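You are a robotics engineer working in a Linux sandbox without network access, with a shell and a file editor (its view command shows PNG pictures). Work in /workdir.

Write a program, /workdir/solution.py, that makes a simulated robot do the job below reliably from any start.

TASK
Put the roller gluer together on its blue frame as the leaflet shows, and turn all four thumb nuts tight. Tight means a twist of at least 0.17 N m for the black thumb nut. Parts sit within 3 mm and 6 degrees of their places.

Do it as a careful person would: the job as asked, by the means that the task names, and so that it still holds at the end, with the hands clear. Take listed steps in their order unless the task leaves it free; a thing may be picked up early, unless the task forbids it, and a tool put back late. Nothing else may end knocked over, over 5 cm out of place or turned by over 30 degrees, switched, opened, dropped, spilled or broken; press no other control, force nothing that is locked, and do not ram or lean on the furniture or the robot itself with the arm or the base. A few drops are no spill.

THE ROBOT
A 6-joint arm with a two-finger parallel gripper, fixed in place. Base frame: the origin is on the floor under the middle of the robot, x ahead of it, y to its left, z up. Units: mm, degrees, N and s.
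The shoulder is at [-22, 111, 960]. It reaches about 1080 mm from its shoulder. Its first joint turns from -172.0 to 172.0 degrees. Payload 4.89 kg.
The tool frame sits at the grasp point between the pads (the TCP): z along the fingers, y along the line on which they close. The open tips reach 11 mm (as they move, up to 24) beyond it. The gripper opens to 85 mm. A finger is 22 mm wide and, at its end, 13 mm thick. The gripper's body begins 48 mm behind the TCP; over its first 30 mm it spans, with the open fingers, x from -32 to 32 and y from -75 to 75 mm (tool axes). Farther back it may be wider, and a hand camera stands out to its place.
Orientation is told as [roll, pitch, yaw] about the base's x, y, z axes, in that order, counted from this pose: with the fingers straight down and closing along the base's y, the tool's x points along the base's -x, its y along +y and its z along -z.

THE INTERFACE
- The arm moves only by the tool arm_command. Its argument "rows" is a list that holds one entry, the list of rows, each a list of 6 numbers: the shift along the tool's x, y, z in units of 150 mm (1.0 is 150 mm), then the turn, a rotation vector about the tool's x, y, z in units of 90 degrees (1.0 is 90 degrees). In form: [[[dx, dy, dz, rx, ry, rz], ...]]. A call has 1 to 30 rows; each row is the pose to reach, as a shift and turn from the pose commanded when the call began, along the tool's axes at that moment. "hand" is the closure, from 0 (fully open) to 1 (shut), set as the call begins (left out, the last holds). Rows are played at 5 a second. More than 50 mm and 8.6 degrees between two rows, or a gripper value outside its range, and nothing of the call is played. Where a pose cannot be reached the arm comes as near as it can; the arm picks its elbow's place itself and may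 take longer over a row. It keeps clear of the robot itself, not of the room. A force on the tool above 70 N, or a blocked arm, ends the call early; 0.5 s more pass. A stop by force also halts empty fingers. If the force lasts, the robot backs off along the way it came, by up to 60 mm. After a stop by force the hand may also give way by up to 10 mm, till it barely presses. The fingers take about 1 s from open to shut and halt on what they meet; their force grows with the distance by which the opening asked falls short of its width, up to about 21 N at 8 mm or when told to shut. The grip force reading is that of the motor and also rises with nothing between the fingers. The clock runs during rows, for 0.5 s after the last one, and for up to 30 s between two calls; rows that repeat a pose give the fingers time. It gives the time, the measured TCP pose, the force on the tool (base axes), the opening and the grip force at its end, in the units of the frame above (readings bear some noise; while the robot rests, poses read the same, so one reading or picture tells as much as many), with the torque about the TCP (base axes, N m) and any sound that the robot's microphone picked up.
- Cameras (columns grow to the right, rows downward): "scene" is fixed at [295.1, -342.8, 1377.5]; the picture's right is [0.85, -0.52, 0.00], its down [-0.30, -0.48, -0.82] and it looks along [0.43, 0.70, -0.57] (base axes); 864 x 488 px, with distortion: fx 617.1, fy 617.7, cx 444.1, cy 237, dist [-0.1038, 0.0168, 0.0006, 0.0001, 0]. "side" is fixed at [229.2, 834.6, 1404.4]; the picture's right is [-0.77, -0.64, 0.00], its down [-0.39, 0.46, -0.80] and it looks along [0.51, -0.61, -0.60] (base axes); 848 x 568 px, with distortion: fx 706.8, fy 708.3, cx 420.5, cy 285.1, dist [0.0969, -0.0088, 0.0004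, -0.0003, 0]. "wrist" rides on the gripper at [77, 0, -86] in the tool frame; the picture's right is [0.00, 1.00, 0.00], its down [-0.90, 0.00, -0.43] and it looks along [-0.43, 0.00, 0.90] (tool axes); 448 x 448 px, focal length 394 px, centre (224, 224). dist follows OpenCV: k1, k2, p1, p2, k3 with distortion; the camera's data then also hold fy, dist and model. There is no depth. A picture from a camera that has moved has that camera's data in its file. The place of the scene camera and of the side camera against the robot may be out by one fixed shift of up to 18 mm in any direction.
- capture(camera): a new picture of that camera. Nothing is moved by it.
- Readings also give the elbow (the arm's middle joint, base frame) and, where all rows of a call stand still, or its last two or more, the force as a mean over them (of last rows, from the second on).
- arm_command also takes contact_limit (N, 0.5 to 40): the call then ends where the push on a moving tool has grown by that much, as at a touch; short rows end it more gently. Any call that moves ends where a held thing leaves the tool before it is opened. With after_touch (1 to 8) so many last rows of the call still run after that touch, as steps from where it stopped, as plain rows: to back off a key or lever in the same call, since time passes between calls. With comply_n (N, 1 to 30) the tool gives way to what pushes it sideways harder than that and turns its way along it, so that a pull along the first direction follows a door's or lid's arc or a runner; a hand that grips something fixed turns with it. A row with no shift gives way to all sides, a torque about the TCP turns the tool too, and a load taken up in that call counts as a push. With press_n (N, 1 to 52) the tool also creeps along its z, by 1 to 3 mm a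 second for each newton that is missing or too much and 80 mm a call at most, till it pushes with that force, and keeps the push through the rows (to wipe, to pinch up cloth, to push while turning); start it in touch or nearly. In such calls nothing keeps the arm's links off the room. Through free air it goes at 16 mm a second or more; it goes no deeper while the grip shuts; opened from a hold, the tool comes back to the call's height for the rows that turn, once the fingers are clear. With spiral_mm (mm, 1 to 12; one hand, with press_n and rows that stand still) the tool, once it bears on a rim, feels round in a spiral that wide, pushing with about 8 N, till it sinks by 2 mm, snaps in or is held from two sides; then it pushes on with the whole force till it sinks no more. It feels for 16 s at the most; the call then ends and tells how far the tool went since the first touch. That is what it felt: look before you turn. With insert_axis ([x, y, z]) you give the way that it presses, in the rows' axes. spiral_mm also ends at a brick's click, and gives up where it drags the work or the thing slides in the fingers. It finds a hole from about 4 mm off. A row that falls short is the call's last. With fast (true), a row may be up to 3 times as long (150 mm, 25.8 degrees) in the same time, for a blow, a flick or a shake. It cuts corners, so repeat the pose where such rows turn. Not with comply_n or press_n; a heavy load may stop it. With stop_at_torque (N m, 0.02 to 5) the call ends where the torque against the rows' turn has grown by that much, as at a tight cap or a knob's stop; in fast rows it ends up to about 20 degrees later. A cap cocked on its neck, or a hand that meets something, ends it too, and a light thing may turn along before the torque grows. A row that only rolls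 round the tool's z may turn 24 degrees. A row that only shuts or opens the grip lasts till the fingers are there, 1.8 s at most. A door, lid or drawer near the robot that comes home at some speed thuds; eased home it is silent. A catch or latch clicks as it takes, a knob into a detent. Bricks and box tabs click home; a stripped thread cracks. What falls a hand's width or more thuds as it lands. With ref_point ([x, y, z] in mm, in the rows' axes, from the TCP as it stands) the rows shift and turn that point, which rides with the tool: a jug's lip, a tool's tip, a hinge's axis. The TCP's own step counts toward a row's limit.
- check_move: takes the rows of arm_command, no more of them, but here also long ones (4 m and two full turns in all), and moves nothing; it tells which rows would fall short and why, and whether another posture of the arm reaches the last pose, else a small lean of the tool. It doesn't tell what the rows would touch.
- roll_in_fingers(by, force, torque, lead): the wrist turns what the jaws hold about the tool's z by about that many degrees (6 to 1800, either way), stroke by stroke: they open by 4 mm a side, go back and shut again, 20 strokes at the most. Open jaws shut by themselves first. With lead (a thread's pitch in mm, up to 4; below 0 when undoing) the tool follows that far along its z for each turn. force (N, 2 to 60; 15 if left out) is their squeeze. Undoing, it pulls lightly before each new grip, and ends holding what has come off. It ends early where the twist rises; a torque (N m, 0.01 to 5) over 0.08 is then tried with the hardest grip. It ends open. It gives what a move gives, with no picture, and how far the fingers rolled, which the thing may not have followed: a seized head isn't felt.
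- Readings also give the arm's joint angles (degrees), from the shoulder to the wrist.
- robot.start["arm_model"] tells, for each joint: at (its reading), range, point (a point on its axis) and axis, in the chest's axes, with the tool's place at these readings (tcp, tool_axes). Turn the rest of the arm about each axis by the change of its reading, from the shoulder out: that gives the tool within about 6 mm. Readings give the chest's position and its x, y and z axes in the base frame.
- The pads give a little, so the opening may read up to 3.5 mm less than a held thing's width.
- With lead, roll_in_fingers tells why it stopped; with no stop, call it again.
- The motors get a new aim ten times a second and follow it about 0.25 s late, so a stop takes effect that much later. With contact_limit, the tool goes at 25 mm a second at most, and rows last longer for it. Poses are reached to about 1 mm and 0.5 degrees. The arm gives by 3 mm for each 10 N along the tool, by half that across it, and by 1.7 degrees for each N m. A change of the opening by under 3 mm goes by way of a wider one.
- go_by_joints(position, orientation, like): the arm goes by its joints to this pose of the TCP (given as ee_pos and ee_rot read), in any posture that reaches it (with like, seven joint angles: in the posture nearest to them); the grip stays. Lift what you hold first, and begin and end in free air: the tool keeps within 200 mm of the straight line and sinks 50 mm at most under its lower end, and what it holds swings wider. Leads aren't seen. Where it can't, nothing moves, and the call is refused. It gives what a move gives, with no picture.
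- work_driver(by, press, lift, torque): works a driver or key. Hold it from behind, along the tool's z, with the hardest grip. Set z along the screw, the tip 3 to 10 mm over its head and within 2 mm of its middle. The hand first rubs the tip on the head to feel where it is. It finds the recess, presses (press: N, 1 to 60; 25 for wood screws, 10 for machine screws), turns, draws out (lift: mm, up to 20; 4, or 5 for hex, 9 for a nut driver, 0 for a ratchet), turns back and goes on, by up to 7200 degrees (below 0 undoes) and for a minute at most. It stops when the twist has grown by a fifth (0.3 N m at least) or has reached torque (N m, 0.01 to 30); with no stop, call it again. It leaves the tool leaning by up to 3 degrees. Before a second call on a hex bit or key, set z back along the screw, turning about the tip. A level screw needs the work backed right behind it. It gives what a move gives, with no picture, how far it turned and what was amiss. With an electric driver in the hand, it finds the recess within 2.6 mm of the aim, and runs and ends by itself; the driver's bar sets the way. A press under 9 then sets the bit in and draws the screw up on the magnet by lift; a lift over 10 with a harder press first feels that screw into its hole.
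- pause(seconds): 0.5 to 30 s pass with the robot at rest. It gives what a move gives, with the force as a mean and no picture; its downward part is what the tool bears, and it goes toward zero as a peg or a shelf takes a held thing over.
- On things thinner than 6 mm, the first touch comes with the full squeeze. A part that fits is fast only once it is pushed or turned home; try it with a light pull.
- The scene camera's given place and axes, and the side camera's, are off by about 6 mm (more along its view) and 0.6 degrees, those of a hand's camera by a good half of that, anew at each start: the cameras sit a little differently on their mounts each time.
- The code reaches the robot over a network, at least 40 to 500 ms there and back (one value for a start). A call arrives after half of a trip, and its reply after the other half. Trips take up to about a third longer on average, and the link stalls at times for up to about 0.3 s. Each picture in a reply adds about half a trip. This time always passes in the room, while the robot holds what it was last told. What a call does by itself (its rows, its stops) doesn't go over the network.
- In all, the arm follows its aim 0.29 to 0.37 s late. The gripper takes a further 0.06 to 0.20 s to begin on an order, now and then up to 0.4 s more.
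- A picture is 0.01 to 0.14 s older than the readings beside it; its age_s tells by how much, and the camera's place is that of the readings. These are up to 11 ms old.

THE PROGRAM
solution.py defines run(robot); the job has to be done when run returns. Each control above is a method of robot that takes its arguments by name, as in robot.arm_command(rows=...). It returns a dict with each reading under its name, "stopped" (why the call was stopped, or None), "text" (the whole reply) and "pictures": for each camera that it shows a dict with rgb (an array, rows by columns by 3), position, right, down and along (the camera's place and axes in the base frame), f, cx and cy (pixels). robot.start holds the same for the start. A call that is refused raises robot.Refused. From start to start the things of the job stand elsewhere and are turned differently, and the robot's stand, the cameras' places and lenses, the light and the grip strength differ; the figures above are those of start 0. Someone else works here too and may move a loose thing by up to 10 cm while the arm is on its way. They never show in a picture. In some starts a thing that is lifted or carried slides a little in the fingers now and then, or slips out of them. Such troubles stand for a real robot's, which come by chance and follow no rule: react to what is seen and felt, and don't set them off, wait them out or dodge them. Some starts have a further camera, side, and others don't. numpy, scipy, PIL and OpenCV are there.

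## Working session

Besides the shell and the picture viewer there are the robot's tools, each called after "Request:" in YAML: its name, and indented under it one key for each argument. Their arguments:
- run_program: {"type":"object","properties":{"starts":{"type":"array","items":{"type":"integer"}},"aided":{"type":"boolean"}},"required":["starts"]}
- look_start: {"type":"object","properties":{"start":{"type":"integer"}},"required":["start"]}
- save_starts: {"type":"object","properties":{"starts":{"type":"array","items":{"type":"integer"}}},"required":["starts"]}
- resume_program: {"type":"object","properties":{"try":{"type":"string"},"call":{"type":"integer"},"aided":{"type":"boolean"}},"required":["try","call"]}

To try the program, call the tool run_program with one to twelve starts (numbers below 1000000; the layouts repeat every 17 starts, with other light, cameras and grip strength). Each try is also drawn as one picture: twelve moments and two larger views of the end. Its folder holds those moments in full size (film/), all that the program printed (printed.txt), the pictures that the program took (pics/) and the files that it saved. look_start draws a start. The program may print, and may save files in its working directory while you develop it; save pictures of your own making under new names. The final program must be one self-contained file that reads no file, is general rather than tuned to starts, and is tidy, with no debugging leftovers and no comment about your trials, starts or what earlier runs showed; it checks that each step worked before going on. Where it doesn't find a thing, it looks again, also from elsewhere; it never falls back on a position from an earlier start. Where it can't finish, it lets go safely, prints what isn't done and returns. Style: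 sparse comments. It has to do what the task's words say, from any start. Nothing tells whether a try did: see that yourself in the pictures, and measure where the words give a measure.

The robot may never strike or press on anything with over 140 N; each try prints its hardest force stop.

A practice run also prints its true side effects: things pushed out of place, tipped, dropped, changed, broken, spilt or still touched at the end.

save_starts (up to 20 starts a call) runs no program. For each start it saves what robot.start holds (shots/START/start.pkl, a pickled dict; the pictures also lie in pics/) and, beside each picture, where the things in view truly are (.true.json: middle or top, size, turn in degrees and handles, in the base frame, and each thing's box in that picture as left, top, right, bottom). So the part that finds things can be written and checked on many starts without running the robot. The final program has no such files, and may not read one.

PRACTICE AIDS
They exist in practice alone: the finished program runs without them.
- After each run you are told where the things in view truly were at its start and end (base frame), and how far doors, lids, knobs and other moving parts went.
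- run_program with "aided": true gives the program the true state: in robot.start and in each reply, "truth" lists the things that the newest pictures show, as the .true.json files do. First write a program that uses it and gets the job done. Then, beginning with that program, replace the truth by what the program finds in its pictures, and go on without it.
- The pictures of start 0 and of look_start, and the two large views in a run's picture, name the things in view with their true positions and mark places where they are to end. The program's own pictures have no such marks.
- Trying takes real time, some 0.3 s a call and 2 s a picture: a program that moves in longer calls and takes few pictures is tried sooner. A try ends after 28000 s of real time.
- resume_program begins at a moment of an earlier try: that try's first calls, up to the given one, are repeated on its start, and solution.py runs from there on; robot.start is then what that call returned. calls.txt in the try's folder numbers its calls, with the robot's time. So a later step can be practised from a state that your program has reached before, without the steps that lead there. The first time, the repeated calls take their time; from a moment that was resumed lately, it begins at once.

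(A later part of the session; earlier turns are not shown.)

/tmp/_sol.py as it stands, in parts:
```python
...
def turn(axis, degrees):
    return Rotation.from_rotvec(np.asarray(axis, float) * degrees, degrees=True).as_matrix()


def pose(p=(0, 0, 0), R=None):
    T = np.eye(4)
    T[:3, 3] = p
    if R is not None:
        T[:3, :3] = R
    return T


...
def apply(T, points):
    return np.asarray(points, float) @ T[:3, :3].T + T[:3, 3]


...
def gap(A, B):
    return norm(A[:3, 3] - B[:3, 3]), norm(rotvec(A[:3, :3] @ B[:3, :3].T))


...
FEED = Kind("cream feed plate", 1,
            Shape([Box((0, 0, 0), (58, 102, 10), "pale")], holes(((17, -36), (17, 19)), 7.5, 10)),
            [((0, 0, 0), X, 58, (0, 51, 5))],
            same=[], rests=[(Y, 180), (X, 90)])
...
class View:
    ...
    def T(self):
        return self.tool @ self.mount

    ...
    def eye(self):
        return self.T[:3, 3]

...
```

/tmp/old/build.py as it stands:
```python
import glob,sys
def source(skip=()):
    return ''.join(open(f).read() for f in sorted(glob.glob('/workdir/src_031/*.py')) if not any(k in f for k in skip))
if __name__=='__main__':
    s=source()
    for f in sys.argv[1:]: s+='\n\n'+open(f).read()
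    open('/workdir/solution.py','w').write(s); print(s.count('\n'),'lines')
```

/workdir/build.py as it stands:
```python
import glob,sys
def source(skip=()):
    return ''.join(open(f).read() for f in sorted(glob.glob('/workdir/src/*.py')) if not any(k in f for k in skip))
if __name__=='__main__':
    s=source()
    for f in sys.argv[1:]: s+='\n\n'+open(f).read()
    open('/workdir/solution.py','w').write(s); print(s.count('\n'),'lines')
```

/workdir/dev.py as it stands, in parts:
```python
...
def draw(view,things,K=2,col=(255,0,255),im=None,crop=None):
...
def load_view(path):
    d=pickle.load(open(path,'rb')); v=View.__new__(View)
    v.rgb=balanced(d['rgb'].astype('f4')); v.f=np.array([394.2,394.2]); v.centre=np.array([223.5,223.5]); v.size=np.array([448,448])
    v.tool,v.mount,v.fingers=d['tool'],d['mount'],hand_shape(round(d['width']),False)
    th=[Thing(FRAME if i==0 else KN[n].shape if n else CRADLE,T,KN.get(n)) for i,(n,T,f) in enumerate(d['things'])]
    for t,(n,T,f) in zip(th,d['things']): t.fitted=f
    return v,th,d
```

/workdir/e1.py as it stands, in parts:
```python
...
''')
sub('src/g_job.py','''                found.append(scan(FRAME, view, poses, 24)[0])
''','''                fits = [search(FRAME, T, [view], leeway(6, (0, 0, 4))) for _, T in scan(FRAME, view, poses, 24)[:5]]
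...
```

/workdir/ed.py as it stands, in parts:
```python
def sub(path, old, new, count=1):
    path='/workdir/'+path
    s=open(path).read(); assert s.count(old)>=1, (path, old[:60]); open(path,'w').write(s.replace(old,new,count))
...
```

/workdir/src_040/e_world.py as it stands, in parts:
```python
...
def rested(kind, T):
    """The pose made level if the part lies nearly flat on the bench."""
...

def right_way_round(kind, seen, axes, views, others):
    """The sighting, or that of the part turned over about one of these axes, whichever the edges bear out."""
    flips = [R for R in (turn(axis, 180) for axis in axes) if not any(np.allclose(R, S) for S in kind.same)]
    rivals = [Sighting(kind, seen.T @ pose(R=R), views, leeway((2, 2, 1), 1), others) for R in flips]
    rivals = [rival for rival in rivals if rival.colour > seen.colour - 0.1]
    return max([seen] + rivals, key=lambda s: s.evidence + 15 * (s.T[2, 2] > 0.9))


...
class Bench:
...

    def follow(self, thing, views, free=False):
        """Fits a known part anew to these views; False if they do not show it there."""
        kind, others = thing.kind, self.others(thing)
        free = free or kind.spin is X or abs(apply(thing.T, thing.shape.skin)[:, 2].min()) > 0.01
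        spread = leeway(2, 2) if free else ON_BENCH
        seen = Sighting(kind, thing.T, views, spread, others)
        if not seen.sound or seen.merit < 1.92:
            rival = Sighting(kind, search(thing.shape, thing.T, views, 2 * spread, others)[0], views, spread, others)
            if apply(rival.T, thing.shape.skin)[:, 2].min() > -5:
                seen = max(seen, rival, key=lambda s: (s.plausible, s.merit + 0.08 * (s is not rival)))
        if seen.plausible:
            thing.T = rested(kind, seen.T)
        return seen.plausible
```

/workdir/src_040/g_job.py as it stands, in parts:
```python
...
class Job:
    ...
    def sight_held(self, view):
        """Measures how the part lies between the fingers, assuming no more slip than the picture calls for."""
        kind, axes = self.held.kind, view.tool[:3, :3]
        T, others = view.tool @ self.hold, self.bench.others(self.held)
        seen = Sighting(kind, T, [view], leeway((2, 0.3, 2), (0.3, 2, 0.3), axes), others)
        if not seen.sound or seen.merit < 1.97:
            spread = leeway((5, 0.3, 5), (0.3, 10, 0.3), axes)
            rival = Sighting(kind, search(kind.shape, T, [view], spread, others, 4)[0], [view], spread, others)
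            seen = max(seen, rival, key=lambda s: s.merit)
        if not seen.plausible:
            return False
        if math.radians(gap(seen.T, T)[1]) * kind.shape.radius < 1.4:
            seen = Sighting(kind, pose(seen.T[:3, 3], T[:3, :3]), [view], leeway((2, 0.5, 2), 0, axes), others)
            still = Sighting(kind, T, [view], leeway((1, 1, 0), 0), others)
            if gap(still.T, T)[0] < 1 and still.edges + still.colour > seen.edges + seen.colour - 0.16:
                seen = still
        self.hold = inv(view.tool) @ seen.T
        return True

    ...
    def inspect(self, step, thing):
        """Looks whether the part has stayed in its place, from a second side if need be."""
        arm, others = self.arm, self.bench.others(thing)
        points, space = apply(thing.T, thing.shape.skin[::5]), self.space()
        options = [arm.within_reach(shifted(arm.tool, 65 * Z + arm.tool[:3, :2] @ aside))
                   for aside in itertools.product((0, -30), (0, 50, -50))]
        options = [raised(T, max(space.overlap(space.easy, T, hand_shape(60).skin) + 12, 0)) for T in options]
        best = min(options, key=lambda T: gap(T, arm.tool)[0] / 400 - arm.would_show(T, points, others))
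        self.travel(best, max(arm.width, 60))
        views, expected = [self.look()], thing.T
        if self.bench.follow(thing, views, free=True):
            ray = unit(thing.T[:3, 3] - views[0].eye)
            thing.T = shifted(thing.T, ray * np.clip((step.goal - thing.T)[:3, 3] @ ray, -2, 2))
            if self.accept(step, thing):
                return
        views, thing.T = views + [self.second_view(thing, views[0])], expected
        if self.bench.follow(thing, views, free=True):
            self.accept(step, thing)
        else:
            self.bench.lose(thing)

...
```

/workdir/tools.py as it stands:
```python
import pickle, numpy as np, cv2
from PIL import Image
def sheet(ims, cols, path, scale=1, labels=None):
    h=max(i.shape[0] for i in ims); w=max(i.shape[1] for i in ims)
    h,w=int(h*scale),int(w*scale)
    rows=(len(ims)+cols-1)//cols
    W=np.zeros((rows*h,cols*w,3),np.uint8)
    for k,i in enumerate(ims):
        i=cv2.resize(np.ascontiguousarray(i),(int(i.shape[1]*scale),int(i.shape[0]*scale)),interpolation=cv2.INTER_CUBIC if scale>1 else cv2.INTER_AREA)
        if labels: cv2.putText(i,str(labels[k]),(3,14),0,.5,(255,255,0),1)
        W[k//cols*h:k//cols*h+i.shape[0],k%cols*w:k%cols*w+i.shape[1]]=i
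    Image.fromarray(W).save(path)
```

```bash
cd /workdir; cat > t86.py <<'EOF'
from dev import *
from PIL import Image
ims=[]
for p in ('runs/037_start374/v057_follow.pkl','runs/031_start304/v085_follow.pkl','runs/032_start314/v061_follow.pkl'):
    v,th,d=load_view(p); ims.append(cv2.resize(draw(v,[th[d['index']]]),(600,600),interpolation=cv2.INTER_AREA))
Image.fromarray(np.hstack(ims)).save('v.png')
EOF
python t86.py; grep -n "follow \[57\]" -A12 runs/037_start374/log.txt | cut -c1-200
```

```text
222:[192 916s]    follow [57] cream feed plate True (0.77 0.69 0.98 sh0.9) (0.77 0.69 0.98 sh0.9) d [ 0.02 -0.09  0.  ] [ 0.  -0.   0.1]
223-[192 916s] close_in .
224-[193 918s]       play True to [217.4  142.22  21.32] err [ 0.13 -0.24 -0.22] 0.20 f [ 0.3 -0.5  0.1]
225-[193 918s]   = close_in True
226-[194 920s]   = take <plan c6 w58/71 G[ 0.  0. 16.] t0 ASIDE>
227-[194 920s] lay_down
228-[197 930s]       play False to [-167.89  119.79   13.4 ] err [-0.28 -0.54  8.41] 0.39 f [-0.5  0.7 -1.4]
229-[198 932s] take <silver bridge plate [216.7 155.2  13. ]> <plan c1 w12/25 G[ 0.  0. 27.] t0> <step silver bridge plate [  0.   0. 120.]> .
230-[201 938s]    follow [58] silver bridge plate False (-0.01 0.00 0.99 sh0.9) (0.00 0.00 0.99 sh0.9) d [0. 0. 0.] [0. 0. 0.]
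231-[201 938s] second_view <silver bridge plate [216.7 155.2  13. ]> .
232-[203 942s]    view 59 [217. 155.  13.] missing []
233-[203 942s]   = second_view .
234-[203 942s]    follow [59] silver bridge plate False (0.00 0.00 0.99 sh1.0) (0.00 0.00 0.99 sh1.0) d [0. 0. 0.] [0. 0. 0.]
```

View /workdir/v.png

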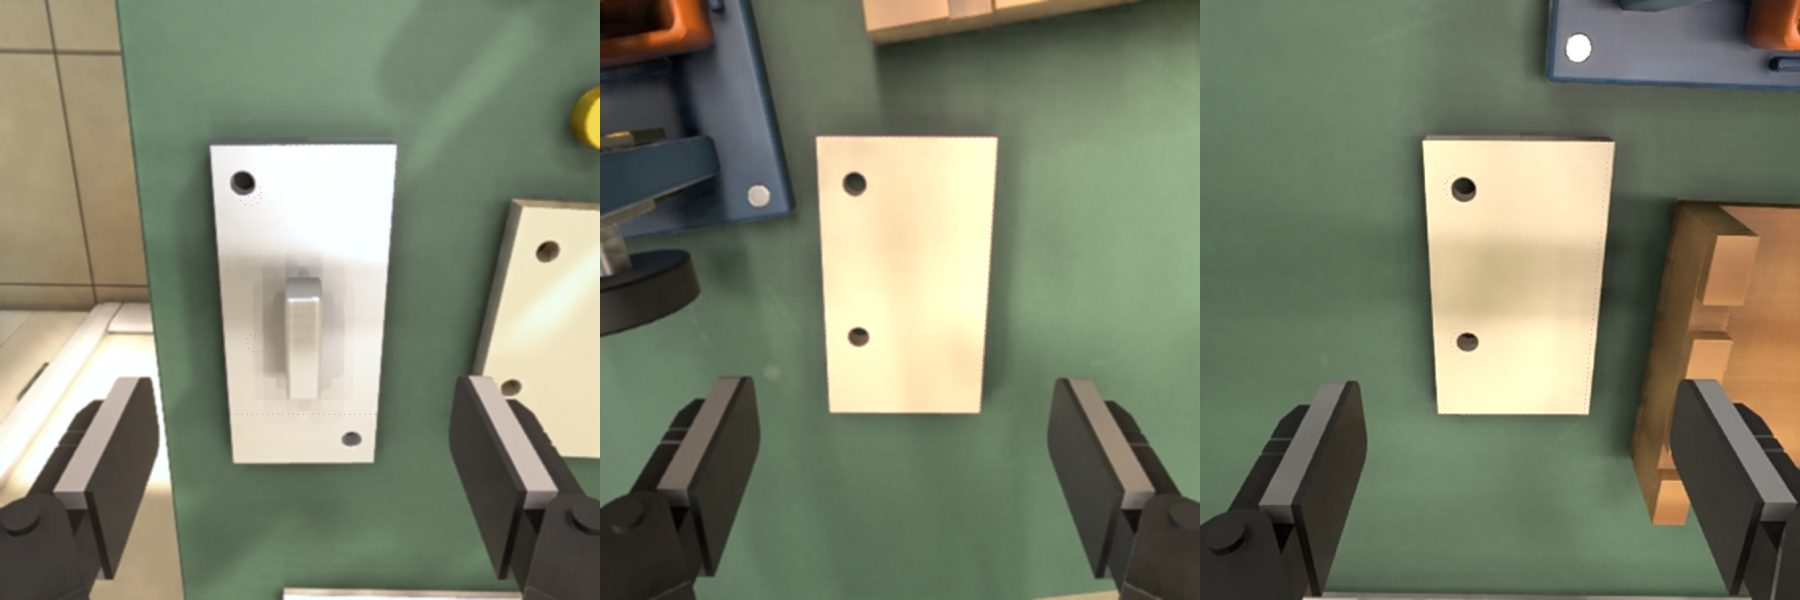

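```bash
cd /workdir; grep -n "feed plate\|bridge\|survey\|END" runs/037_start374/log.txt | cut -c1-220 | head -50; diff <(sed -n '/^class Bench/,/^# ------.*planning/p' runs/037_start374/solution.py) <(sed -n '/^class Bench/,/^# ------.*planning/p' final_041.py)
```

```text
1:[21 138s] survey 20 missing [] mount [ 77.34   0.17 -86.35] origin [674.21 255.15 739.76]
144:[143 694s]    view 38 [  0 -40  40] missing ['purple guide bar', 'red top bearing', 'yellow rubber buffer', 'yellow rubber buffer', 'silver bridge plate', 'cream feed plate', 'black thumb nut', 'black thumb nut', 'bl
147:[145 715s]    view 39 [-125. -129.    7.] missing ['yellow rubber buffer', 'silver bridge plate', 'cream feed plate']
152:[147 721s]    view 40 [-48. -79.  11.] missing ['yellow rubber buffer', 'silver bridge plate', 'cream feed plate']
157:[149 733s]    view 41 [  69. -123.    5.] missing ['yellow rubber buffer', 'silver bridge plate', 'cream feed plate']
162:[151 739s]    view 42 [-119.   33.    8.] missing ['yellow rubber buffer', 'silver bridge plate', 'cream feed plate']
167:[153 747s]    view 43 [162. -88.   8.] missing ['yellow rubber buffer', 'silver bridge plate', 'cream feed plate']
172:[155 754s]    view 44 [154.  29.   8.] missing ['yellow rubber buffer', 'silver bridge plate', 'cream feed plate']
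177:[157 760s]    view 45 [ 99. -73.   8.] missing ['yellow rubber buffer', 'silver bridge plate', 'cream feed plate']
181:[160 766s]    view 46 [200 -30   0] missing ['yellow rubber buffer', 'silver bridge plate', 'cream feed plate']
182:[160 771s]    found True <yellow rubber buffer [124.4  81.7   5. ]> up[ 0. -0.  1.] <cream feed plate [217.2 141.    5. ]> up[-0. -0.  1.]
184:[162 777s]    view 47 [124.  82.   5.] missing ['silver bridge plate']
188:[162 777s] second_view <cream feed plate [217.2 141.    5. ]> .
189:[164 782s]    view 48 [217. 141.   5.] missing ['silver bridge plate']
191:[164 782s] confirm <cream feed plate [217.2 141.    5. ]> 46 48
192:[164 783s]    kept <cream feed plate [217.4 142.3   5. ]> up[ 0. -0.  1.]
193:[167 788s]    view 49 [200 170   0] missing ['silver bridge plate']
194:[167 799s]    found True <silver bridge plate [217.  153.9  23. ]> up[0. 0. 1.]
195:[167 799s] second_view <silver bridge plate [217.  153.9  23. ]> .
198:[169 807s] confirm <silver bridge plate [217.  153.9  23. ]> 49 50
199:[169 809s]    kept <silver bridge plate [216.7 155.2  13. ]> up[ 0. -0.  1.]
219:[190 910s] uncover <silver bridge plate [216.7 155.2  13. ]>
220:[190 912s] set_aside <cream feed plate [217.4 142.3   5. ]> .
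221:[190 912s] take <cream feed plate [217.4 142.3   5. ]> <plan c6 w58/71 G[ 0.  0. 16.] t0 ASIDE>
222:[192 916s]    follow [57] cream feed plate True (0.77 0.69 0.98 sh0.9) (0.77 0.69 0.98 sh0.9) d [ 0.02 -0.09  0.  ] [ 0.  -0.   0.1]
229:[198 932s] take <silver bridge plate [216.7 155.2  13. ]> <plan c1 w12/25 G[ 0.  0. 27.] t0> <step silver bridge plate [  0.   0. 120.]> .
230:[201 938s]    follow [58] silver bridge plate False (-0.01 0.00 0.99 sh0.9) (0.00 0.00 0.99 sh0.9) d [0. 0. 0.] [0. 0. 0.]
231:[201 938s] second_view <silver bridge plate [216.7 155.2  13. ]> .
234:[203 942s]    follow [59] silver bridge plate False (0.00 0.00 0.99 sh1.0) (0.00 0.00 0.99 sh1.0) d [0. 0. 0.] [0. 0. 0.]
235:[203 942s] lose <silver bridge plate [216.7 155.2  13. ]>
236:[203 942s] seek <step silver bridge plate [  0.   0. 120.]>
237:[206 948s]    view 60 [217. 155.   0.] missing ['silver bridge plate']
238:[206 952s]    found True <silver bridge plate [133.1 139.   64. ]> up[-1. -0.  0.]
239:[206 952s] second_view <silver bridge plate [133.1 139.   64. ]> .
242:[208 957s] confirm <silver bridge plate [133.1 139.   64. ]> 60 61
244:[211 967s]    view 62 [  0 -40  40] missing ['silver bridge plate']
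245:[211 970s]    found True <silver bridge plate [-160.8  124.6   23. ]> up[-0. -0. -1.]
246:[211 970s] second_view <silver bridge plate [-160.8  124.6   23. ]> .
249:[213 975s] confirm <silver bridge plate [-160.8  124.6   23. ]> 62 63
250:[213 979s]    kept <silver bridge plate [-169.5  127.1   23. ]> up[-0.  0.  1.]
251:[213 980s] take <silver bridge plate [-169.5  127.1   23. ]> <plan c1 w12/25 G[ 0.  0. 27.] t0> <step silver bridge plate [  0.   0. 120.]> .
252:[215 985s]    follow [64] silver bridge plate True (0.89 0.60 0.99 sh1.0) (0.89 0.87 0.98 sh0.3) d [ -3.55   4.42 -10.  ] [ 0.   0.  -0.1]
253:[218 990s]    follow [65] silver bridge plate True (0.60 0.97 0.95 sh0.2) (0.60 0.97 0.95 sh0.2) d [-0.58  0.58  0.  ] [-0.  -0.  -0.1]
259:[221 996s] insert <step silver bridge plate [  0.   0. 120.]>
261:[224 1005s] lower <step silver bridge plate [  0.   0. 120.]> . 0
266:[230 1015s]    follow [67] silver bridge plate True (0.73 0.99 0.98 sh0.9) d [ 1.24 -1.33 -0.32] [ 0.4 -0.2  0. ]
267:[230 1015s] ACCEPT 10 silver bridge plate [ 1.24 -1.33 -0.32]
328:[283 1314s]    follow [79] cream feed plate False (-0.00 0.00 0.99 sh0.9) (0.00 0.01 0.99 sh0.5) d [0. 0. 0.] [0. 0. 0.]
329:[283 1314s] lose <cream feed plate [-168.2  119.5    5. ]>
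331:[286 1319s]    view 80 [-168.  120.    0.] missing ['cream feed plate']
```

```bash
cd /workdir; python - <<'EOF'
from ed import sub
sub('src/e_world.py','''def right_way_round(kind, seen, axes, views, others):''','''def right_way_round(kind, seen, axes, views, others, margin=0):''')
sub('src/e_world.py','''key=lambda s: s.evidence + 15 * (s.T[2, 2] > 0.9))''','''key=lambda s: s.evidence + 15 * (s.T[2, 2] > 0.9) + margin * (s is seen))''')
sub('src/e_world.py','''        if seen.plausible:
            thing.T = rested(kind, seen.T)
        return seen.plausible''','''        if not seen.plausible:
            return False
        if kind is FEED and not in_place:
            # Only its holes tell its ends and its faces apart, and they show best from near by.
            seen = right_way_round(kind, seen, (X, Y, Z), views, others, margin=10)
        thing.T = rested(kind, seen.T)
        return True''')
sub('src/e_world.py','''    def follow(self, thing, views, free=False):''','''    def follow(self, thing, views, in_place=False):''')
sub('src/e_world.py','''        free = free or kind.spin is X or abs''','''        free = in_place or kind.spin is X or abs''')
s=open('src/g_job.py').read(); print(s.count('free=True')); open('src/g_job.py','w').write(s.replace('free=True','in_place=True'))
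EOF
grep -n "free=\|in_place" src/*.py
cat > t87.py <<'EOF'
from dev import *
from multiprocessing import Pool
def one(path):
    v,th,d=load_view(path); b=Bench(); b.things=th; thing=th[d['index']]; T0=thing.T; out=[]
    for R in (np.eye(3),turn(Z,180),turn(X,180),turn(Y,180)):
        thing.T=T0@pose(R=R); ok=b.follow(thing,[v]); out.append((ok,round(gap(thing.T,T0)[1]),round(gap(thing.T,T0)[0],1),round(apply(thing.T,thing.shape.skin)[:,2].min(),3)))
    return path,out
if __name__=='__main__':
    paths=[r[0] for r in pickle.load(open('t84.pkl','rb')) if r[1]]
    with Pool(2) as p: res=p.map(one,paths)
    bad=[r for r in res if any(not o[0] or o[1]>10 or abs(o[3])>.01 for o in r[1])]
    print(len(res),len(bad))
    for r in bad: print(*r)
    print(max(max(o[2] for o in r[1])-min(o[2] for o in r[1]) for r in res if r not in bad))
EOF
time OMP_NUM_THREADS=1 python t87.py
```

```text
2
src/e_world.py:237:    def find_in_place(self, step, view):
src/e_world.py:270:    def follow(self, thing, views, in_place=False):
src/e_world.py:273:        free = in_place or kind.spin is X or abs(apply(thing.T, thing.shape.skin)[:, 2].min()) > 0.01
src/e_world.py:282:        if kind is FEED and not in_place:
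src/g_job.py:182:            bench.find_in_place(step, views[-1])
src/g_job.py:500:        if self.bench.follow(thing, views, in_place=True):
src/g_job.py:506:        if self.bench.follow(thing, views, in_place=True):
102 2
runs/037_start374/v057_follow.pkl [(True, 0, 0.1, np.float64(0.0)), (True, 180, 0.1, np.float64(0.0)), (True, 0, 0.1, np.float64(0.0)), (True, 0, 0.1, np.float64(0.0))]
runs/037_start402/v042_follow.pkl [(True, 1, 0.7, np.float64(0.0)), (False, 180, 0.0, np.float64(0.0)), (False, 180, 0.0, np.float64(-0.0)), (False, 180, 0.0, np.float64(-0.0))]
0.20000000000000007
real	0m43.527s
user	1m20.653s
sys	0m2.280s
```

```bash
cd /workdir; python build.py; diff final_041.py solution.py; awk 'length>120' solution.py | wc -l; python -m pyflakes solution.py 2>&1 | head; python -c "import ast;ast.parse(open('solution.py').read())"; cp solution.py final_042.py; rm -rf src_042; cp -r src src_042; md5sum solution.py; df -h /workdir | tail -1
```

```text
1963 lines
933c933
< def right_way_round(kind, seen, axes, views, others):
---
> def right_way_round(kind, seen, axes, views, others, margin=0):
938c938
<     return max([seen] + rivals, key=lambda s: s.evidence + 15 * (s.T[2, 2] > 0.9))
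---
>     return max([seen] + rivals, key=lambda s: s.evidence + 15 * (s.T[2, 2] > 0.9) + margin * (s is seen))
1126c1126
<     def follow(self, thing, views, free=False):
---
>     def follow(self, thing, views, in_place=False):
1129c1129
<         free = free or kind.spin is X or abs(apply(thing.T, thing.shape.skin)[:, 2].min()) > 0.01
---
>         free = in_place or kind.spin is X or abs(apply(thing.T, thing.shape.skin)[:, 2].min()) > 0.01
1136,1138c1136,1142
<         if seen.plausible:
<             thing.T = rested(kind, seen.T)
<         return seen.plausible
---
>         if not seen.plausible:
>             return False
>         if kind is FEED and not in_place:
>             # Only its holes tell its ends and its faces apart, and they show best from near by.
>             seen = right_way_round(kind, seen, (X, Y, Z), views, others, margin=10)
>         thing.T = rested(kind, seen.T)
>         return True
1874c1878
<         if self.bench.follow(thing, views, free=True):
---
>         if self.bench.follow(thing, views, in_place=True):
1880c1884
<         if self.bench.follow(thing, views, free=True):
---
>         if self.bench.follow(thing, views, in_place=True):
0
python3.13: No module named pyflakes
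a2273a1065ede372511568cc27410750  solution.py
/dev/vda        252G   17G   66G  20% /
```

Request:
run_program:
  starts: [7012,7017,7018,7019,7020,7021,7022,7024,7026,7029,7032]
  aided: false

```text
start 7012: the program ran to its end; ended at 1465 s after 348 calls; force stops 0; side effects: none; picture: runs/042_start7012/film.png
truly, at the start (base frame, mm): brass lower bearing middle [521.0, 539.0, 750.0], turned -129.0 degrees; brass lower bearing middle [679.0, 485.0, 750.0], turned 140.0 degrees; white middle bearing middle [570.0, 486.0, 760.0], turned 92.0 degrees; white middle bearing middle [530.0, 384.0, 760.0], turned -108.0 degrees; red top bearing middle [707.0, 550.0, 750.0], turned 39.0 degrees; red top bearing middle [658.0, 403.0, 750.0], turned -49.0 degrees; orange glue pan middle [781.0, 550.0, 752.0], turned 113.0 degrees; brass glue roller middle [779.0, 205.0, 773.0], turned -178.0 degrees; green press roller middle [565.0, 147.0, 756.0], turned -14.0 degrees; silver bridge plate middle [818.0, 98.0, 753.0], turned -11.0 degrees; yellow rubber buffer middle [466.0, 217.0, 745.0], turned 53.0 degrees; yellow rubber buffer middle [472.0, 167.0, 745.0], turned 30.0 degrees; cream feed plate middle [755.0, 212.0, 745.0], turned -103.0 degrees; purple guide bar middle [838.0, 453.0, 747.0], turned -9.0 degrees; black thumb nut middle [563.0, 432.0, 748.0], turned 164.0 degrees; black thumb nut middle [562.0, 87.0, 748.0], turned 13.0 degrees
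truly, at the end (base frame, mm): brass lower bearing middle [625.0, 253.0, 774.0], turned -90.0 degrees; brass lower bearing middle [625.0, 357.0, 774.0], turned 90.0 degrees; white middle bearing middle [625.0, 253.0, 805.0], turned 90.0 degrees; white middle bearing middle [625.0, 357.0, 805.0], turned -90.0 degrees; red top bearing middle [625.0, 357.0, 836.0], turned 90.0 degrees; red top bearing middle [625.0, 253.0, 836.0], turned -90.0 degrees; orange glue pan middle [625.0, 306.0, 764.0], turned 91.0 degrees; brass glue roller middle [625.0, 291.0, 785.0], turned -90.0 degrees; green press roller middle [625.0, 305.0, 825.0], turned 90.0 degrees; silver bridge plate middle [626.0, 305.0, 859.0], turned 90.0 degrees; yellow rubber buffer middle [645.0, 253.0, 859.0], turned 73.0 degrees; yellow rubber buffer middle [606.0, 357.0, 859.0], turned -50.0 degrees; cream feed plate middle [537.0, 296.0, 804.0], turned -90.0 degrees; purple guide bar middle [529.0, 278.0, 816.0], turned 90.0 degrees; black thumb nut middle [644.0, 253.0, 872.0], turned -27.0 degrees; black thumb nut middle [605.0, 357.0, 872.0], turned 174.0 degrees
The gluer is together, and its four thumb nuts are tight.

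start 7017: the program ran to its end; ended at 1356 s after 303 calls; force stops 0; side effects: none; picture: runs/042_start7017/film.png
truly, at the start (base frame, mm): brass lower bearing middle [751.0, 479.0, 750.0], turned 55.0 degrees; brass lower bearing middle [571.0, 463.0, 750.0], turned 128.0 degrees; white middle bearing middle [561.0, 414.0, 760.0], turned 73.0 degrees; white middle bearing middle [693.0, 476.0, 760.0], turned -4.0 degrees; red top bearing middle [538.0, 604.0, 750.0], turned 1.0 degrees; red top bearing middle [834.0, 564.0, 750.0], turned 58.0 degrees; orange glue pan middle [911.0, 588.0, 752.0], turned -92.0 degrees; brass glue roller middle [903.0, 329.0, 764.0], turned -70.0 degrees; green press roller middle [747.0, 372.0, 761.0], turned 55.0 degrees; silver bridge plate middle [821.0, 154.0, 753.0], turned -14.0 degrees; yellow rubber buffer middle [592.0, 271.0, 745.0], turned -28.0 degrees; yellow rubber buffer middle [545.0, 162.0, 745.0], turned -38.0 degrees; cream feed plate middle [855.0, 251.0, 745.0], turned -81.0 degrees; purple guide bar middle [609.0, 574.0, 747.0], turned -164.0 degrees; black thumb nut middle [675.0, 223.0, 748.0], turned -2.0 degrees; black thumb nut middle [621.0, 198.0, 748.0], turned 170.0 degrees
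truly, at the end (base frame, mm): brass lower bearing middle [675.0, 303.0, 774.0], turned 90.0 degrees; brass lower bearing middle [675.0, 407.0, 774.0], turned 90.0 degrees; white middle bearing middle [675.0, 408.0, 805.0], turned 90.0 degrees; white middle bearing middle [675.0, 303.0, 805.0], turned 90.0 degrees; red top bearing middle [675.0, 408.0, 836.0], turned -90.0 degrees; red top bearing middle [675.0, 303.0, 836.0], turned 90.0 degrees; orange glue pan middle [675.0, 356.0, 764.0], turned 90.0 degrees; brass glue roller middle [675.0, 343.0, 785.0], turned -90.0 degrees; green press roller middle [675.0, 354.0, 825.0], turned 90.0 degrees; silver bridge plate middle [675.0, 356.0, 859.0], turned 90.0 degrees; yellow rubber buffer middle [695.0, 304.0, 859.0], turned 82.0 degrees; yellow rubber buffer middle [655.0, 407.0, 859.0], turned -44.0 degrees; cream feed plate middle [589.0, 346.0, 804.0], turned -90.0 degrees; purple guide bar middle [580.0, 329.0, 816.0], turned -90.0 degrees; black thumb nut middle [655.0, 407.0, 872.0], turned 96.0 degrees; black thumb nut middle [607.0, 329.0, 831.0], turned 140.0 degrees
The gluer is together, and its four thumb nuts are tight.

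start 7018: the program ran to its end; ended at 1304 s after 291 calls; force stops 0; side effects: none; picture: runs/042_start7018/film.png
truly, at the start (base frame, mm): brass lower bearing middle [799.0, -145.0, 750.0], turned 80.0 degrees; brass lower bearing middle [809.0, 162.0, 750.0], turned -138.0 degrees; white middle bearing middle [572.0, -152.0, 760.0], turned -179.0 degrees; white middle bearing middle [759.0, -24.0, 760.0], turned -166.0 degrees; red top bearing middle [683.0, 188.0, 750.0], turned -171.0 degrees; red top bearing middle [677.0, -171.0, 750.0], turned 157.0 degrees; orange glue pan middle [852.0, -56.0, 752.0], turned -12.0 degrees; brass glue roller middle [527.0, 121.0, 764.0], turned -104.0 degrees; green press roller middle [870.0, 74.0, 756.0], turned 166.0 degrees; silver bridge plate middle [397.0, -54.0, 753.0], turned -100.0 degrees; yellow rubber buffer middle [480.0, 175.0, 745.0], turned -114.0 degrees; yellow rubber buffer middle [352.0, 178.0, 745.0], turned 175.0 degrees; cream feed plate middle [502.0, -70.0, 745.0], turned -171.0 degrees; purple guide bar middle [748.0, -129.0, 747.0], turned 10.0 degrees; black thumb nut middle [519.0, 239.0, 748.0], turned 17.0 degrees; black thumb nut middle [404.0, 127.0, 748.0], turned -157.0 degrees
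truly, at the end (base frame, mm): brass lower bearing middle [553.0, 75.0, 774.0], turned 0.0 degrees; brass lower bearing middle [657.0, 75.0, 774.0], turned 180.0 degrees; white middle bearing middle [553.0, 75.0, 805.0], turned 0.0 degrees; white middle bearing middle [657.0, 75.0, 805.0], turned 0.0 degrees; red top bearing middle [658.0, 75.0, 836.0], turned 0.0 degrees; red top bearing middle [553.0, 75.0, 836.0], turned -180.0 degrees; orange glue pan middle [605.0, 75.0, 764.0], turned 0.0 degrees; brass glue roller middle [591.0, 75.0, 785.0], turned 180.0 degrees; green press roller middle [604.0, 75.0, 825.0], turned 180.0 degrees; silver bridge plate middle [606.0, 74.0, 859.0], turned 0.0 degrees; yellow rubber buffer middle [554.0, 55.0, 859.0], turned -141.0 degrees; yellow rubber buffer middle [657.0, 94.0, 859.0], turned 177.0 degrees; cream feed plate middle [596.0, 163.0, 804.0], turned -180.0 degrees; purple guide bar middle [579.0, 171.0, 816.0], turned 0.0 degrees; black thumb nut middle [553.0, 56.0, 872.0], turned 102.0 degrees; black thumb nut middle [579.0, 143.0, 831.0], turned 19.0 degrees
The gluer is together, and its four thumb nuts are tight.

start 7019: the program ran to its end; ended at 1253 s after 274 calls; force stops 0; side effects: none; picture: runs/042_start7019/film.png
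truly, at the start (base frame, mm): brass lower bearing middle [709.0, 450.0, 750.0], turned -137.0 degrees; brass lower bearing middle [599.0, 193.0, 750.0], turned -146.0 degrees; white middle bearing middle [852.0, 450.0, 760.0], turned 49.0 degrees; white middle bearing middle [632.0, 441.0, 760.0], turned -108.0 degrees; red top bearing middle [913.0, 493.0, 750.0], turned 111.0 degrees; red top bearing middle [768.0, 507.0, 750.0], turned -40.0 degrees; orange glue pan middle [636.0, 365.0, 752.0], turned -78.0 degrees; brass glue roller middle [875.0, 67.0, 764.0], turned 104.0 degrees; green press roller middle [674.0, 74.0, 756.0], turned -145.0 degrees; silver bridge plate middle [919.0, 114.0, 753.0], turned 115.0 degrees; yellow rubber buffer middle [732.0, 132.0, 745.0], turned 43.0 degrees; yellow rubber buffer middle [785.0, 34.0, 745.0], turned 102.0 degrees; cream feed plate middle [803.0, 149.0, 745.0], turned 171.0 degrees; purple guide bar middle [963.0, 398.0, 747.0], turned -9.0 degrees; black thumb nut middle [581.0, 19.0, 748.0], turned 97.0 degrees; black thumb nut middle [576.0, 108.0, 748.0], turned 71.0 degrees
truly, at the end (base frame, mm): brass lower bearing middle [725.0, 307.0, 774.0], turned -90.0 degrees; brass lower bearing middle [725.0, 203.0, 774.0], turned 90.0 degrees; white middle bearing middle [725.0, 203.0, 805.0], turned 90.0 degrees; white middle bearing middle [725.0, 307.0, 805.0], turned -90.0 degrees; red top bearing middle [725.0, 203.0, 836.0], turned 90.0 degrees; red top bearing middle [725.0, 308.0, 836.0], turned -90.0 degrees; orange glue pan middle [725.0, 255.0, 764.0], turned 90.0 degrees; brass glue roller middle [725.0, 241.0, 785.0], turned -90.0 degrees; green press roller middle [725.0, 254.0, 825.0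], turned -90.0 degrees; silver bridge plate middle [726.0, 255.0, 859.0], turned -90.0 degrees; yellow rubber buffer middle [744.0, 204.0, 859.0], turned -48.0 degrees; yellow rubber buffer middle [705.0, 307.0, 859.0], turned 74.0 degrees; cream feed plate middle [638.0, 246.0, 804.0], turned -90.0 degrees; purple guide bar middle [630.0, 228.0, 816.0], turned 90.0 degrees; black thumb nut middle [602.0, 229.0, 831.0], turned -7.0 degrees; black thumb nut middle [705.0, 307.0, 872.0], turned -104.0 degrees
The gluer is together, and its four thumb nuts are tight.

start 7020: the program ran to its end; ended at 1484 s after 347 calls; force stops 0; side effects: none; picture: runs/042_start7020/film.png
truly, at the start (base frame, mm): brass lower bearing middle [596.0, 81.0, 750.0], turned -98.0 degrees; brass lower bearing middle [686.0, 353.0, 750.0], turned -53.0 degrees; white middle bearing middle [617.0, 341.0, 760.0], turned -165.0 degrees; white middle bearing middle [927.0, 14.0, 760.0], turned -11.0 degrees; red top bearing middle [696.0, 406.0, 750.0], turned 60.0 degrees; red top bearing middle [616.0, 425.0, 750.0], turned 0.0 degrees; orange glue pan middle [556.0, 415.0, 752.0], turned 176.0 degrees; brass glue roller middle [630.0, -18.0, 764.0], turned 44.0 degrees; green press roller middle [783.0, 354.0, 756.0], turned -76.0 degrees; silver bridge plate middle [800.0, -45.0, 753.0], turned -2.0 degrees; yellow rubber buffer middle [729.0, 162.0, 745.0], turned -13.0 degrees; yellow rubber buffer middle [720.0, 69.0, 745.0], turned 91.0 degrees; cream feed plate middle [803.0, 54.0, 745.0], turned -73.0 degrees; purple guide bar middle [891.0, 356.0, 747.0], turned -37.0 degrees; black thumb nut middle [592.0, 208.0, 748.0], turned -61.0 degrees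; black thumb nut middle [518.0, -5.0, 748.0], turned -129.0 degrees
truly, at the end (base frame, mm): brass lower bearing middle [675.0, 103.0, 774.0], turned 90.0 degrees; brass lower bearing middle [675.0, 207.0, 774.0], turned -90.0 degrees; white middle bearing middle [675.0, 207.0, 805.0], turned -90.0 degrees; white middle bearing middle [675.0, 103.0, 805.0], turned 90.0 degrees; red top bearing middle [675.0, 208.0, 836.0], turned 90.0 degrees; red top bearing middle [675.0, 103.0, 836.0], turned 90.0 degrees; orange glue pan middle [676.0, 154.0, 764.0], turned -90.0 degrees; brass glue roller middle [675.0, 142.0, 785.0], turned -90.0 degrees; green press roller middle [675.0, 155.0, 825.0], turned 90.0 degrees; silver bridge plate middle [675.0, 156.0, 859.0], turned 90.0 degrees; yellow rubber buffer middle [656.0, 208.0, 859.0], turned -24.0 degrees; yellow rubber buffer middle [694.0, 104.0, 859.0], turned 124.0 degrees; cream feed plate middle [587.0, 146.0, 804.0], turned -90.0 degrees; purple guide bar middle [580.0, 129.0, 816.0], turned -90.0 degrees; black thumb nut middle [694.0, 103.0, 872.0], turned -160.0 degrees; black thumb nut middle [552.0, 129.0, 831.0], turned 152.0 degrees
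The gluer is together, and its four thumb nuts are tight.

start 7021: the program ran to its end; ended at 1221 s after 283 calls; force stops 0; side effects: none; picture: runs/042_start7021/film.png
truly, at the start (base frame, mm): brass lower bearing middle [927.0, 330.0, 750.0], turned 179.0 degrees; brass lower bearing middle [548.0, 474.0, 750.0], turned 107.0 degrees; white middle bearing middle [610.0, 461.0, 760.0], turned 171.0 degrees; white middle bearing middle [816.0, 442.0, 760.0], turned 128.0 degrees; red top bearing middle [611.0, 379.0, 750.0], turned -11.0 degrees; red top bearing middle [671.0, 533.0, 750.0], turned 111.0 degrees; orange glue pan middle [691.0, 431.0, 752.0], turned -78.0 degrees; brass glue roller middle [825.0, 266.0, 776.0], turned -93.0 degrees; green press roller middle [678.0, 121.0, 756.0], turned 62.0 degrees; silver bridge plate middle [830.0, 38.0, 753.0], turned 1.0 degrees; yellow rubber buffer middle [552.0, 187.0, 745.0], turned -122.0 degrees; yellow rubber buffer middle [757.0, 130.0, 745.0], turned 97.0 degrees; cream feed plate middle [836.0, 135.0, 745.0], turned -92.0 degrees; purple guide bar middle [546.0, 380.0, 747.0], turned 156.0 degrees; black thumb nut middle [704.0, 102.0, 748.0], turned 46.0 degrees; black thumb nut middle [708.0, 374.0, 748.0], turned 97.0 degrees
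truly, at the end (base frame, mm): brass lower bearing middle [675.0, 203.0, 774.0], turned 89.0 degrees; brass lower bearing middle [675.0, 307.0, 774.0], turned 90.0 degrees; white middle bearing middle [675.0, 307.0, 805.0], turned 90.0 degrees; white middle bearing middle [675.0, 203.0, 805.0], turned 90.0 degrees; red top bearing middle [675.0, 308.0, 836.0], turned -90.0 degrees; red top bearing middle [675.0, 203.0, 836.0], turned 90.0 degrees; orange glue pan middle [675.0, 254.0, 764.0], turned 90.0 degrees; brass glue roller middle [675.0, 242.0, 785.0], turned -90.0 degrees; green press roller middle [675.0, 255.0, 825.0], turned 90.0 degrees; silver bridge plate middle [676.0, 256.0, 859.0], turned 90.0 degrees; yellow rubber buffer middle [695.0, 203.0, 859.0], turned -43.0 degrees; yellow rubber buffer middle [656.0, 307.0, 859.0], turned 128.0 degrees; cream feed plate middle [587.0, 247.0, 804.0], turned -90.0 degrees; purple guide bar middle [580.0, 229.0, 816.0], turned 90.0 degrees; black thumb nut middle [552.0, 229.0, 831.0], turned -42.0 degrees; black thumb nut middle [656.0, 307.0, 872.0], turned -77.0 degrees
The gluer is together, and its four thumb nuts are tight.

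start 7022: the program ran to its end; ended at 1293 s after 307 calls; force stops 0; side effects: none; picture: runs/042_start7022/film.png
truly, at the start (base frame, mm): brass lower bearing middle [562.0, 389.0, 750.0], turned 176.0 degrees; brass lower bearing middle [499.0, 216.0, 750.0], turned -163.0 degrees; white middle bearing middle [468.0, 33.0, 760.0], turned -24.0 degrees; white middle bearing middle [634.0, 419.0, 760.0], turned 172.0 degrees; red top bearing middle [537.0, 309.0, 750.0], turned 66.0 degrees; red top bearing middle [478.0, 404.0, 750.0], turned -114.0 degrees; orange glue pan middle [767.0, 371.0, 752.0], turned 78.0 degrees; brass glue roller middle [738.0, 171.0, 776.0], turned -90.0 degrees; green press roller middle [603.0, 46.0, 756.0], turned -170.0 degrees; silver bridge plate middle [713.0, -55.0, 753.0], turned 2.0 degrees; yellow rubber buffer middle [800.0, 248.0, 745.0], turned 141.0 degrees; yellow rubber buffer middle [579.0, 253.0, 745.0], turned 57.0 degrees; cream feed plate middle [754.0, 52.0, 745.0], turned 82.0 degrees; purple guide bar middle [652.0, 334.0, 747.0], turned -132.0 degrees; black thumb nut middle [446.0, 272.0, 748.0], turned 149.0 degrees; black thumb nut middle [475.0, -62.0, 748.0], turned -58.0 degrees
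truly, at the end (base frame, mm): brass lower bearing middle [575.0, 103.0, 774.0], turned -90.0 degrees; brass lower bearing middle [575.0, 207.0, 774.0], turned -90.0 degrees; white middle bearing middle [575.0, 207.0, 805.0], turned 90.0 degrees; white middle bearing middle [575.0, 103.0, 805.0], turned -90.0 degrees; red top bearing middle [575.0, 207.0, 836.0], turned 90.0 degrees; red top bearing middle [575.0, 103.0, 836.0], turned -90.0 degrees; orange glue pan middle [576.0, 155.0, 764.0], turned -90.0 degrees; brass glue roller middle [576.0, 143.0, 785.0], turned -90.0 degrees; green press roller middle [575.0, 155.0, 825.0], turned -90.0 degrees; silver bridge plate middle [575.0, 156.0, 859.0], turned 90.0 degrees; yellow rubber buffer middle [556.0, 207.0, 859.0], turned 172.0 degrees; yellow rubber buffer middle [595.0, 104.0, 859.0], turned 136.0 degrees; cream feed plate middle [488.0, 145.0, 804.0], turned -90.0 degrees; purple guide bar middle [480.0, 129.0, 816.0], turned -90.0 degrees; black thumb nut middle [594.0, 103.0, 872.0], turned -30.0 degrees; black thumb nut middle [452.0, 129.0, 831.0], turned -38.0 degrees
The gluer is together, and its four thumb nuts are tight.

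start 7024: the program ran to its end; ended at 1256 s after 302 calls; force stops 0; side effects: none; picture: runs/042_start7024/film.png
truly, at the start (base frame, mm): brass lower bearing middle [710.0, 287.0, 750.0], turned -132.0 degrees; brass lower bearing middle [769.0, 334.0, 750.0], turned -99.0 degrees; white middle bearing middle [639.0, 76.0, 760.0], turned 140.0 degrees; white middle bearing middle [848.0, 356.0, 760.0], turned -155.0 degrees; red top bearing middle [641.0, 264.0, 750.0], turned -103.0 degrees; red top bearing middle [697.0, 222.0, 750.0], turned 18.0 degrees; orange glue pan middle [966.0, 316.0, 752.0], turned -87.0 degrees; brass glue roller middle [949.0, 64.0, 773.0], turned -42.0 degrees; green press roller middle [685.0, -8.0, 756.0], turned 177.0 degrees; silver bridge plate middle [918.0, -61.0, 753.0], turned -6.0 degrees; yellow rubber buffer middle [758.0, 44.0, 745.0], turned 170.0 degrees; yellow rubber buffer middle [817.0, -35.0, 745.0], turned 120.0 degrees; cream feed plate middle [923.0, 50.0, 745.0], turned -125.0 degrees; purple guide bar middle [687.0, 403.0, 747.0], turned 64.0 degrees; black thumb nut middle [656.0, -73.0, 748.0], turned 6.0 degrees; black thumb nut middle [635.0, 219.0, 748.0], turned 41.0 degrees
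truly, at the end (base frame, mm): brass lower bearing middle [775.0, 207.0, 774.0], turned -90.0 degrees; brass lower bearing middle [775.0, 103.0, 774.0], turned -90.0 degrees; white middle bearing middle [775.0, 208.0, 805.0], turned -90.0 degrees; white middle bearing middle [775.0, 103.0, 805.0], turned -90.0 degrees; red top bearing middle [775.0, 103.0, 836.0], turned -90.0 degrees; red top bearing middle [775.0, 208.0, 836.0], turned 90.0 degrees; orange glue pan middle [774.0, 155.0, 764.0], turned 90.0 degrees; brass glue roller middle [774.0, 142.0, 785.0], turned -90.0 degrees; green press roller middle [775.0, 155.0, 825.0], turned -90.0 degrees; silver bridge plate middle [775.0, 156.0, 859.0], turned 90.0 degrees; yellow rubber buffer middle [795.0, 103.0, 859.0], turned 112.0 degrees; yellow rubber buffer middle [755.0, 207.0, 859.0], turned 158.0 degrees; cream feed plate middle [689.0, 146.0, 804.0], turned -90.0 degrees; purple guide bar middle [679.0, 130.0, 816.0], turned 90.0 degrees; black thumb nut middle [652.0, 129.0, 831.0], turned -125.0 degrees; black thumb nut middle [794.0, 103.0, 872.0], turned -158.0 degrees
The gluer is together, and its four thumb nuts are tight.

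start 7026: the program ran to its end; ended at 1448 s after 302 calls; force stops 0; side effects: none; picture: runs/042_start7026/film.png
truly, at the start (base frame, mm): brass lower bearing middle [696.0, 377.0, 750.0], turned 154.0 degrees; brass lower bearing middle [659.0, 295.0, 750.0], turned 145.0 degrees; white middle bearing middle [875.0, 326.0, 760.0], turned 114.0 degrees; white middle bearing middle [599.0, 478.0, 760.0], turned -164.0 degrees; red top bearing middle [591.0, 331.0, 750.0], turned -92.0 degrees; red top bearing middle [772.0, 369.0, 750.0], turned -42.0 degrees; orange glue pan middle [932.0, 432.0, 752.0], turned -43.0 degrees; brass glue roller middle [950.0, 164.0, 764.0], turned 85.0 degrees; green press roller middle [643.0, 96.0, 756.0], turned 36.0 degrees; silver bridge plate middle [873.0, -17.0, 753.0], turned 4.0 degrees; yellow rubber buffer middle [571.0, -6.0, 745.0], turned -178.0 degrees; yellow rubber buffer middle [610.0, 21.0, 745.0], turned -17.0 degrees; cream feed plate middle [837.0, 85.0, 745.0], turned 177.0 degrees; purple guide bar middle [849.0, 409.0, 747.0], turned 10.0 degrees; black thumb nut middle [603.0, 273.0, 748.0], turned -55.0 degrees; black thumb nut middle [738.0, 36.0, 748.0], turned -41.0 degrees
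truly, at the end (base frame, mm): brass lower bearing middle [725.0, 257.0, 774.0], turned 90.0 degrees; brass lower bearing middle [725.0, 153.0, 774.0], turned -90.0 degrees; white middle bearing middle [725.0, 257.0, 805.0], turned 90.0 degrees; white middle bearing middle [725.0, 153.0, 805.0], turned -90.0 degrees; red top bearing middle [725.0, 257.0, 836.0], turned -90.0 degrees; red top bearing middle [725.0, 153.0, 836.0], turned -90.0 degrees; orange glue pan middle [725.0, 206.0, 764.0], turned -90.0 degrees; brass glue roller middle [725.0, 193.0, 785.0], turned -90.0 degrees; green press roller middle [725.0, 204.0, 825.0], turned 90.0 degrees; silver bridge plate middle [725.0, 205.0, 859.0], turned 90.0 degrees; yellow rubber buffer middle [706.0, 257.0, 859.0], turned -154.0 degrees; yellow rubber buffer middle [745.0, 153.0, 859.0], turned -24.0 degrees; cream feed plate middle [638.0, 196.0, 804.0], turned -90.0 degrees; purple guide bar middle [630.0, 179.0, 816.0], turned 90.0 degrees; black thumb nut middle [744.0, 153.0, 872.0], turned 99.0 degrees; black thumb nut middle [705.0, 257.0, 872.0], turned 145.0 degrees
The gluer is together, and its four thumb nuts are tight.

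start 7029: the program ran to its end; ended at 1334 s after 274 calls; force stops 0; side effects: none; picture: runs/042_start7029/film.png
truly, at the start (base frame, mm): brass lower bearing middle [521.0, 539.0, 750.0], turned -129.0 degrees; brass lower bearing middle [679.0, 484.0, 750.0], turned 140.0 degrees; white middle bearing middle [571.0, 486.0, 760.0], turned 92.0 degrees; white middle bearing middle [530.0, 383.0, 760.0], turned -108.0 degrees; red top bearing middle [707.0, 550.0, 750.0], turned 39.0 degrees; red top bearing middle [658.0, 403.0, 750.0], turned -49.0 degrees; orange glue pan middle [781.0, 550.0, 752.0], turned 113.0 degrees; brass glue roller middle [779.0, 205.0, 773.0], turned -178.0 degrees; green press roller middle [565.0, 147.0, 756.0], turned -14.0 degrees; silver bridge plate middle [818.0, 97.0, 753.0], turned -11.0 degrees; yellow rubber buffer middle [466.0, 217.0, 745.0], turned 53.0 degrees; yellow rubber buffer middle [472.0, 167.0, 745.0], turned 30.0 degrees; cream feed plate middle [756.0, 212.0, 745.0], turned -103.0 degrees; purple guide bar middle [838.0, 453.0, 747.0], turned -9.0 degrees; black thumb nut middle [563.0, 432.0, 748.0], turned 164.0 degrees; black thumb nut middle [562.0, 87.0, 748.0], turned 13.0 degrees
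truly, at the end (base frame, mm): brass lower bearing middle [625.0, 357.0, 774.0], turned -90.0 degrees; brass lower bearing middle [625.0, 253.0, 774.0], turned 89.0 degrees; white middle bearing middle [625.0, 253.0, 805.0], turned 90.0 degrees; white middle bearing middle [625.0, 358.0, 805.0], turned -90.0 degrees; red top bearing middle [625.0, 253.0, 836.0], turned 90.0 degrees; red top bearing middle [625.0, 358.0, 836.0], turned 90.0 degrees; orange glue pan middle [625.0, 305.0, 764.0], turned 90.0 degrees; brass glue roller middle [625.0, 291.0, 785.0], turned -90.0 degrees; green press roller middle [625.0, 305.0, 825.0], turned 90.0 degrees; silver bridge plate middle [625.0, 305.0, 859.0], turned 90.0 degrees; yellow rubber buffer middle [645.0, 254.0, 859.0], turned 74.0 degrees; yellow rubber buffer middle [606.0, 358.0, 859.0], turned 36.0 degrees; cream feed plate middle [538.0, 296.0, 804.0], turned -90.0 degrees; purple guide bar middle [529.0, 279.0, 816.0], turned 90.0 degrees; black thumb nut middle [644.0, 253.0, 872.0], turned 92.0 degrees; black thumb nut middle [605.0, 357.0, 872.0], turned -41.0 degrees
The gluer is together, and its four thumb nuts are tight.

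start 7032: the program ran to its end; ended at 1328 s after 320 calls; force stops 0; side effects: none; picture: runs/042_start7032/film.png
truly, at the start (base frame, mm): brass lower bearing middle [814.0, -334.0, 750.0], turned 25.0 degrees; brass lower bearing middle [478.0, -242.0, 750.0], turned -34.0 degrees; white middle bearing middle [642.0, -624.0, 760.0], turned -59.0 degrees; white middle bearing middle [730.0, -281.0, 760.0], turned -60.0 degrees; red top bearing middle [610.0, -283.0, 750.0], turned -173.0 degrees; red top bearing middle [776.0, -411.0, 750.0], turned 129.0 degrees; orange glue pan middle [738.0, -540.0, 752.0], turned 21.0 degrees; brass glue roller middle [573.0, -530.0, 776.0], turned -178.0 degrees; green press roller middle [482.0, -418.0, 768.0], turned -58.0 degrees; silver bridge plate middle [343.0, -459.0, 753.0], turned -87.0 degrees; yellow rubber buffer middle [424.0, -273.0, 745.0], turned -77.0 degrees; yellow rubber buffer middle [365.0, -234.0, 745.0], turned 136.0 degrees; cream feed plate middle [444.0, -498.0, 745.0], turned 9.0 degrees; purple guide bar middle [688.0, -352.0, 747.0], turned -79.0 degrees; black thumb nut middle [540.0, -213.0, 748.0], turned 34.0 degrees; black thumb nut middle [464.0, -357.0, 748.0], turned -67.0 degrees
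truly, at the end (base frame, mm): brass lower bearing middle [607.0, -375.0, 774.0], turned 0.0 degrees; brass lower bearing middle [503.0, -375.0, 774.0], turned 0.0 degrees; white middle bearing middle [503.0, -375.0, 805.0], turned 0.0 degrees; white middle bearing middle [607.0, -375.0, 805.0], turned 0.0 degrees; red top bearing middle [503.0, -375.0, 836.0], turned 180.0 degrees; red top bearing middle [608.0, -375.0, 836.0], turned -180.0 degrees; orange glue pan middle [556.0, -376.0, 764.0], turned -180.0 degrees; brass glue roller middle [541.0, -375.0, 785.0], turned 180.0 degrees; green press roller middle [555.0, -376.0, 825.0], turned 0.0 degrees; silver bridge plate middle [556.0, -375.0, 859.0], turned 0.0 degrees; yellow rubber buffer middle [503.0, -395.0, 859.0], turned -41.0 degrees; yellow rubber buffer middle [607.0, -356.0, 859.0], turned 163.0 degrees; cream feed plate middle [546.0, -287.0, 804.0], turned 180.0 degrees; purple guide bar middle [528.0, -280.0, 816.0], turned 0.0 degrees; black thumb nut middle [503.0, -394.0, 872.0], turned -110.0 degrees; black thumb nut middle [529.0, -252.0, 831.0], turned -87.0 degrees
The gluer is together, and its four thumb nuts are tight.
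```

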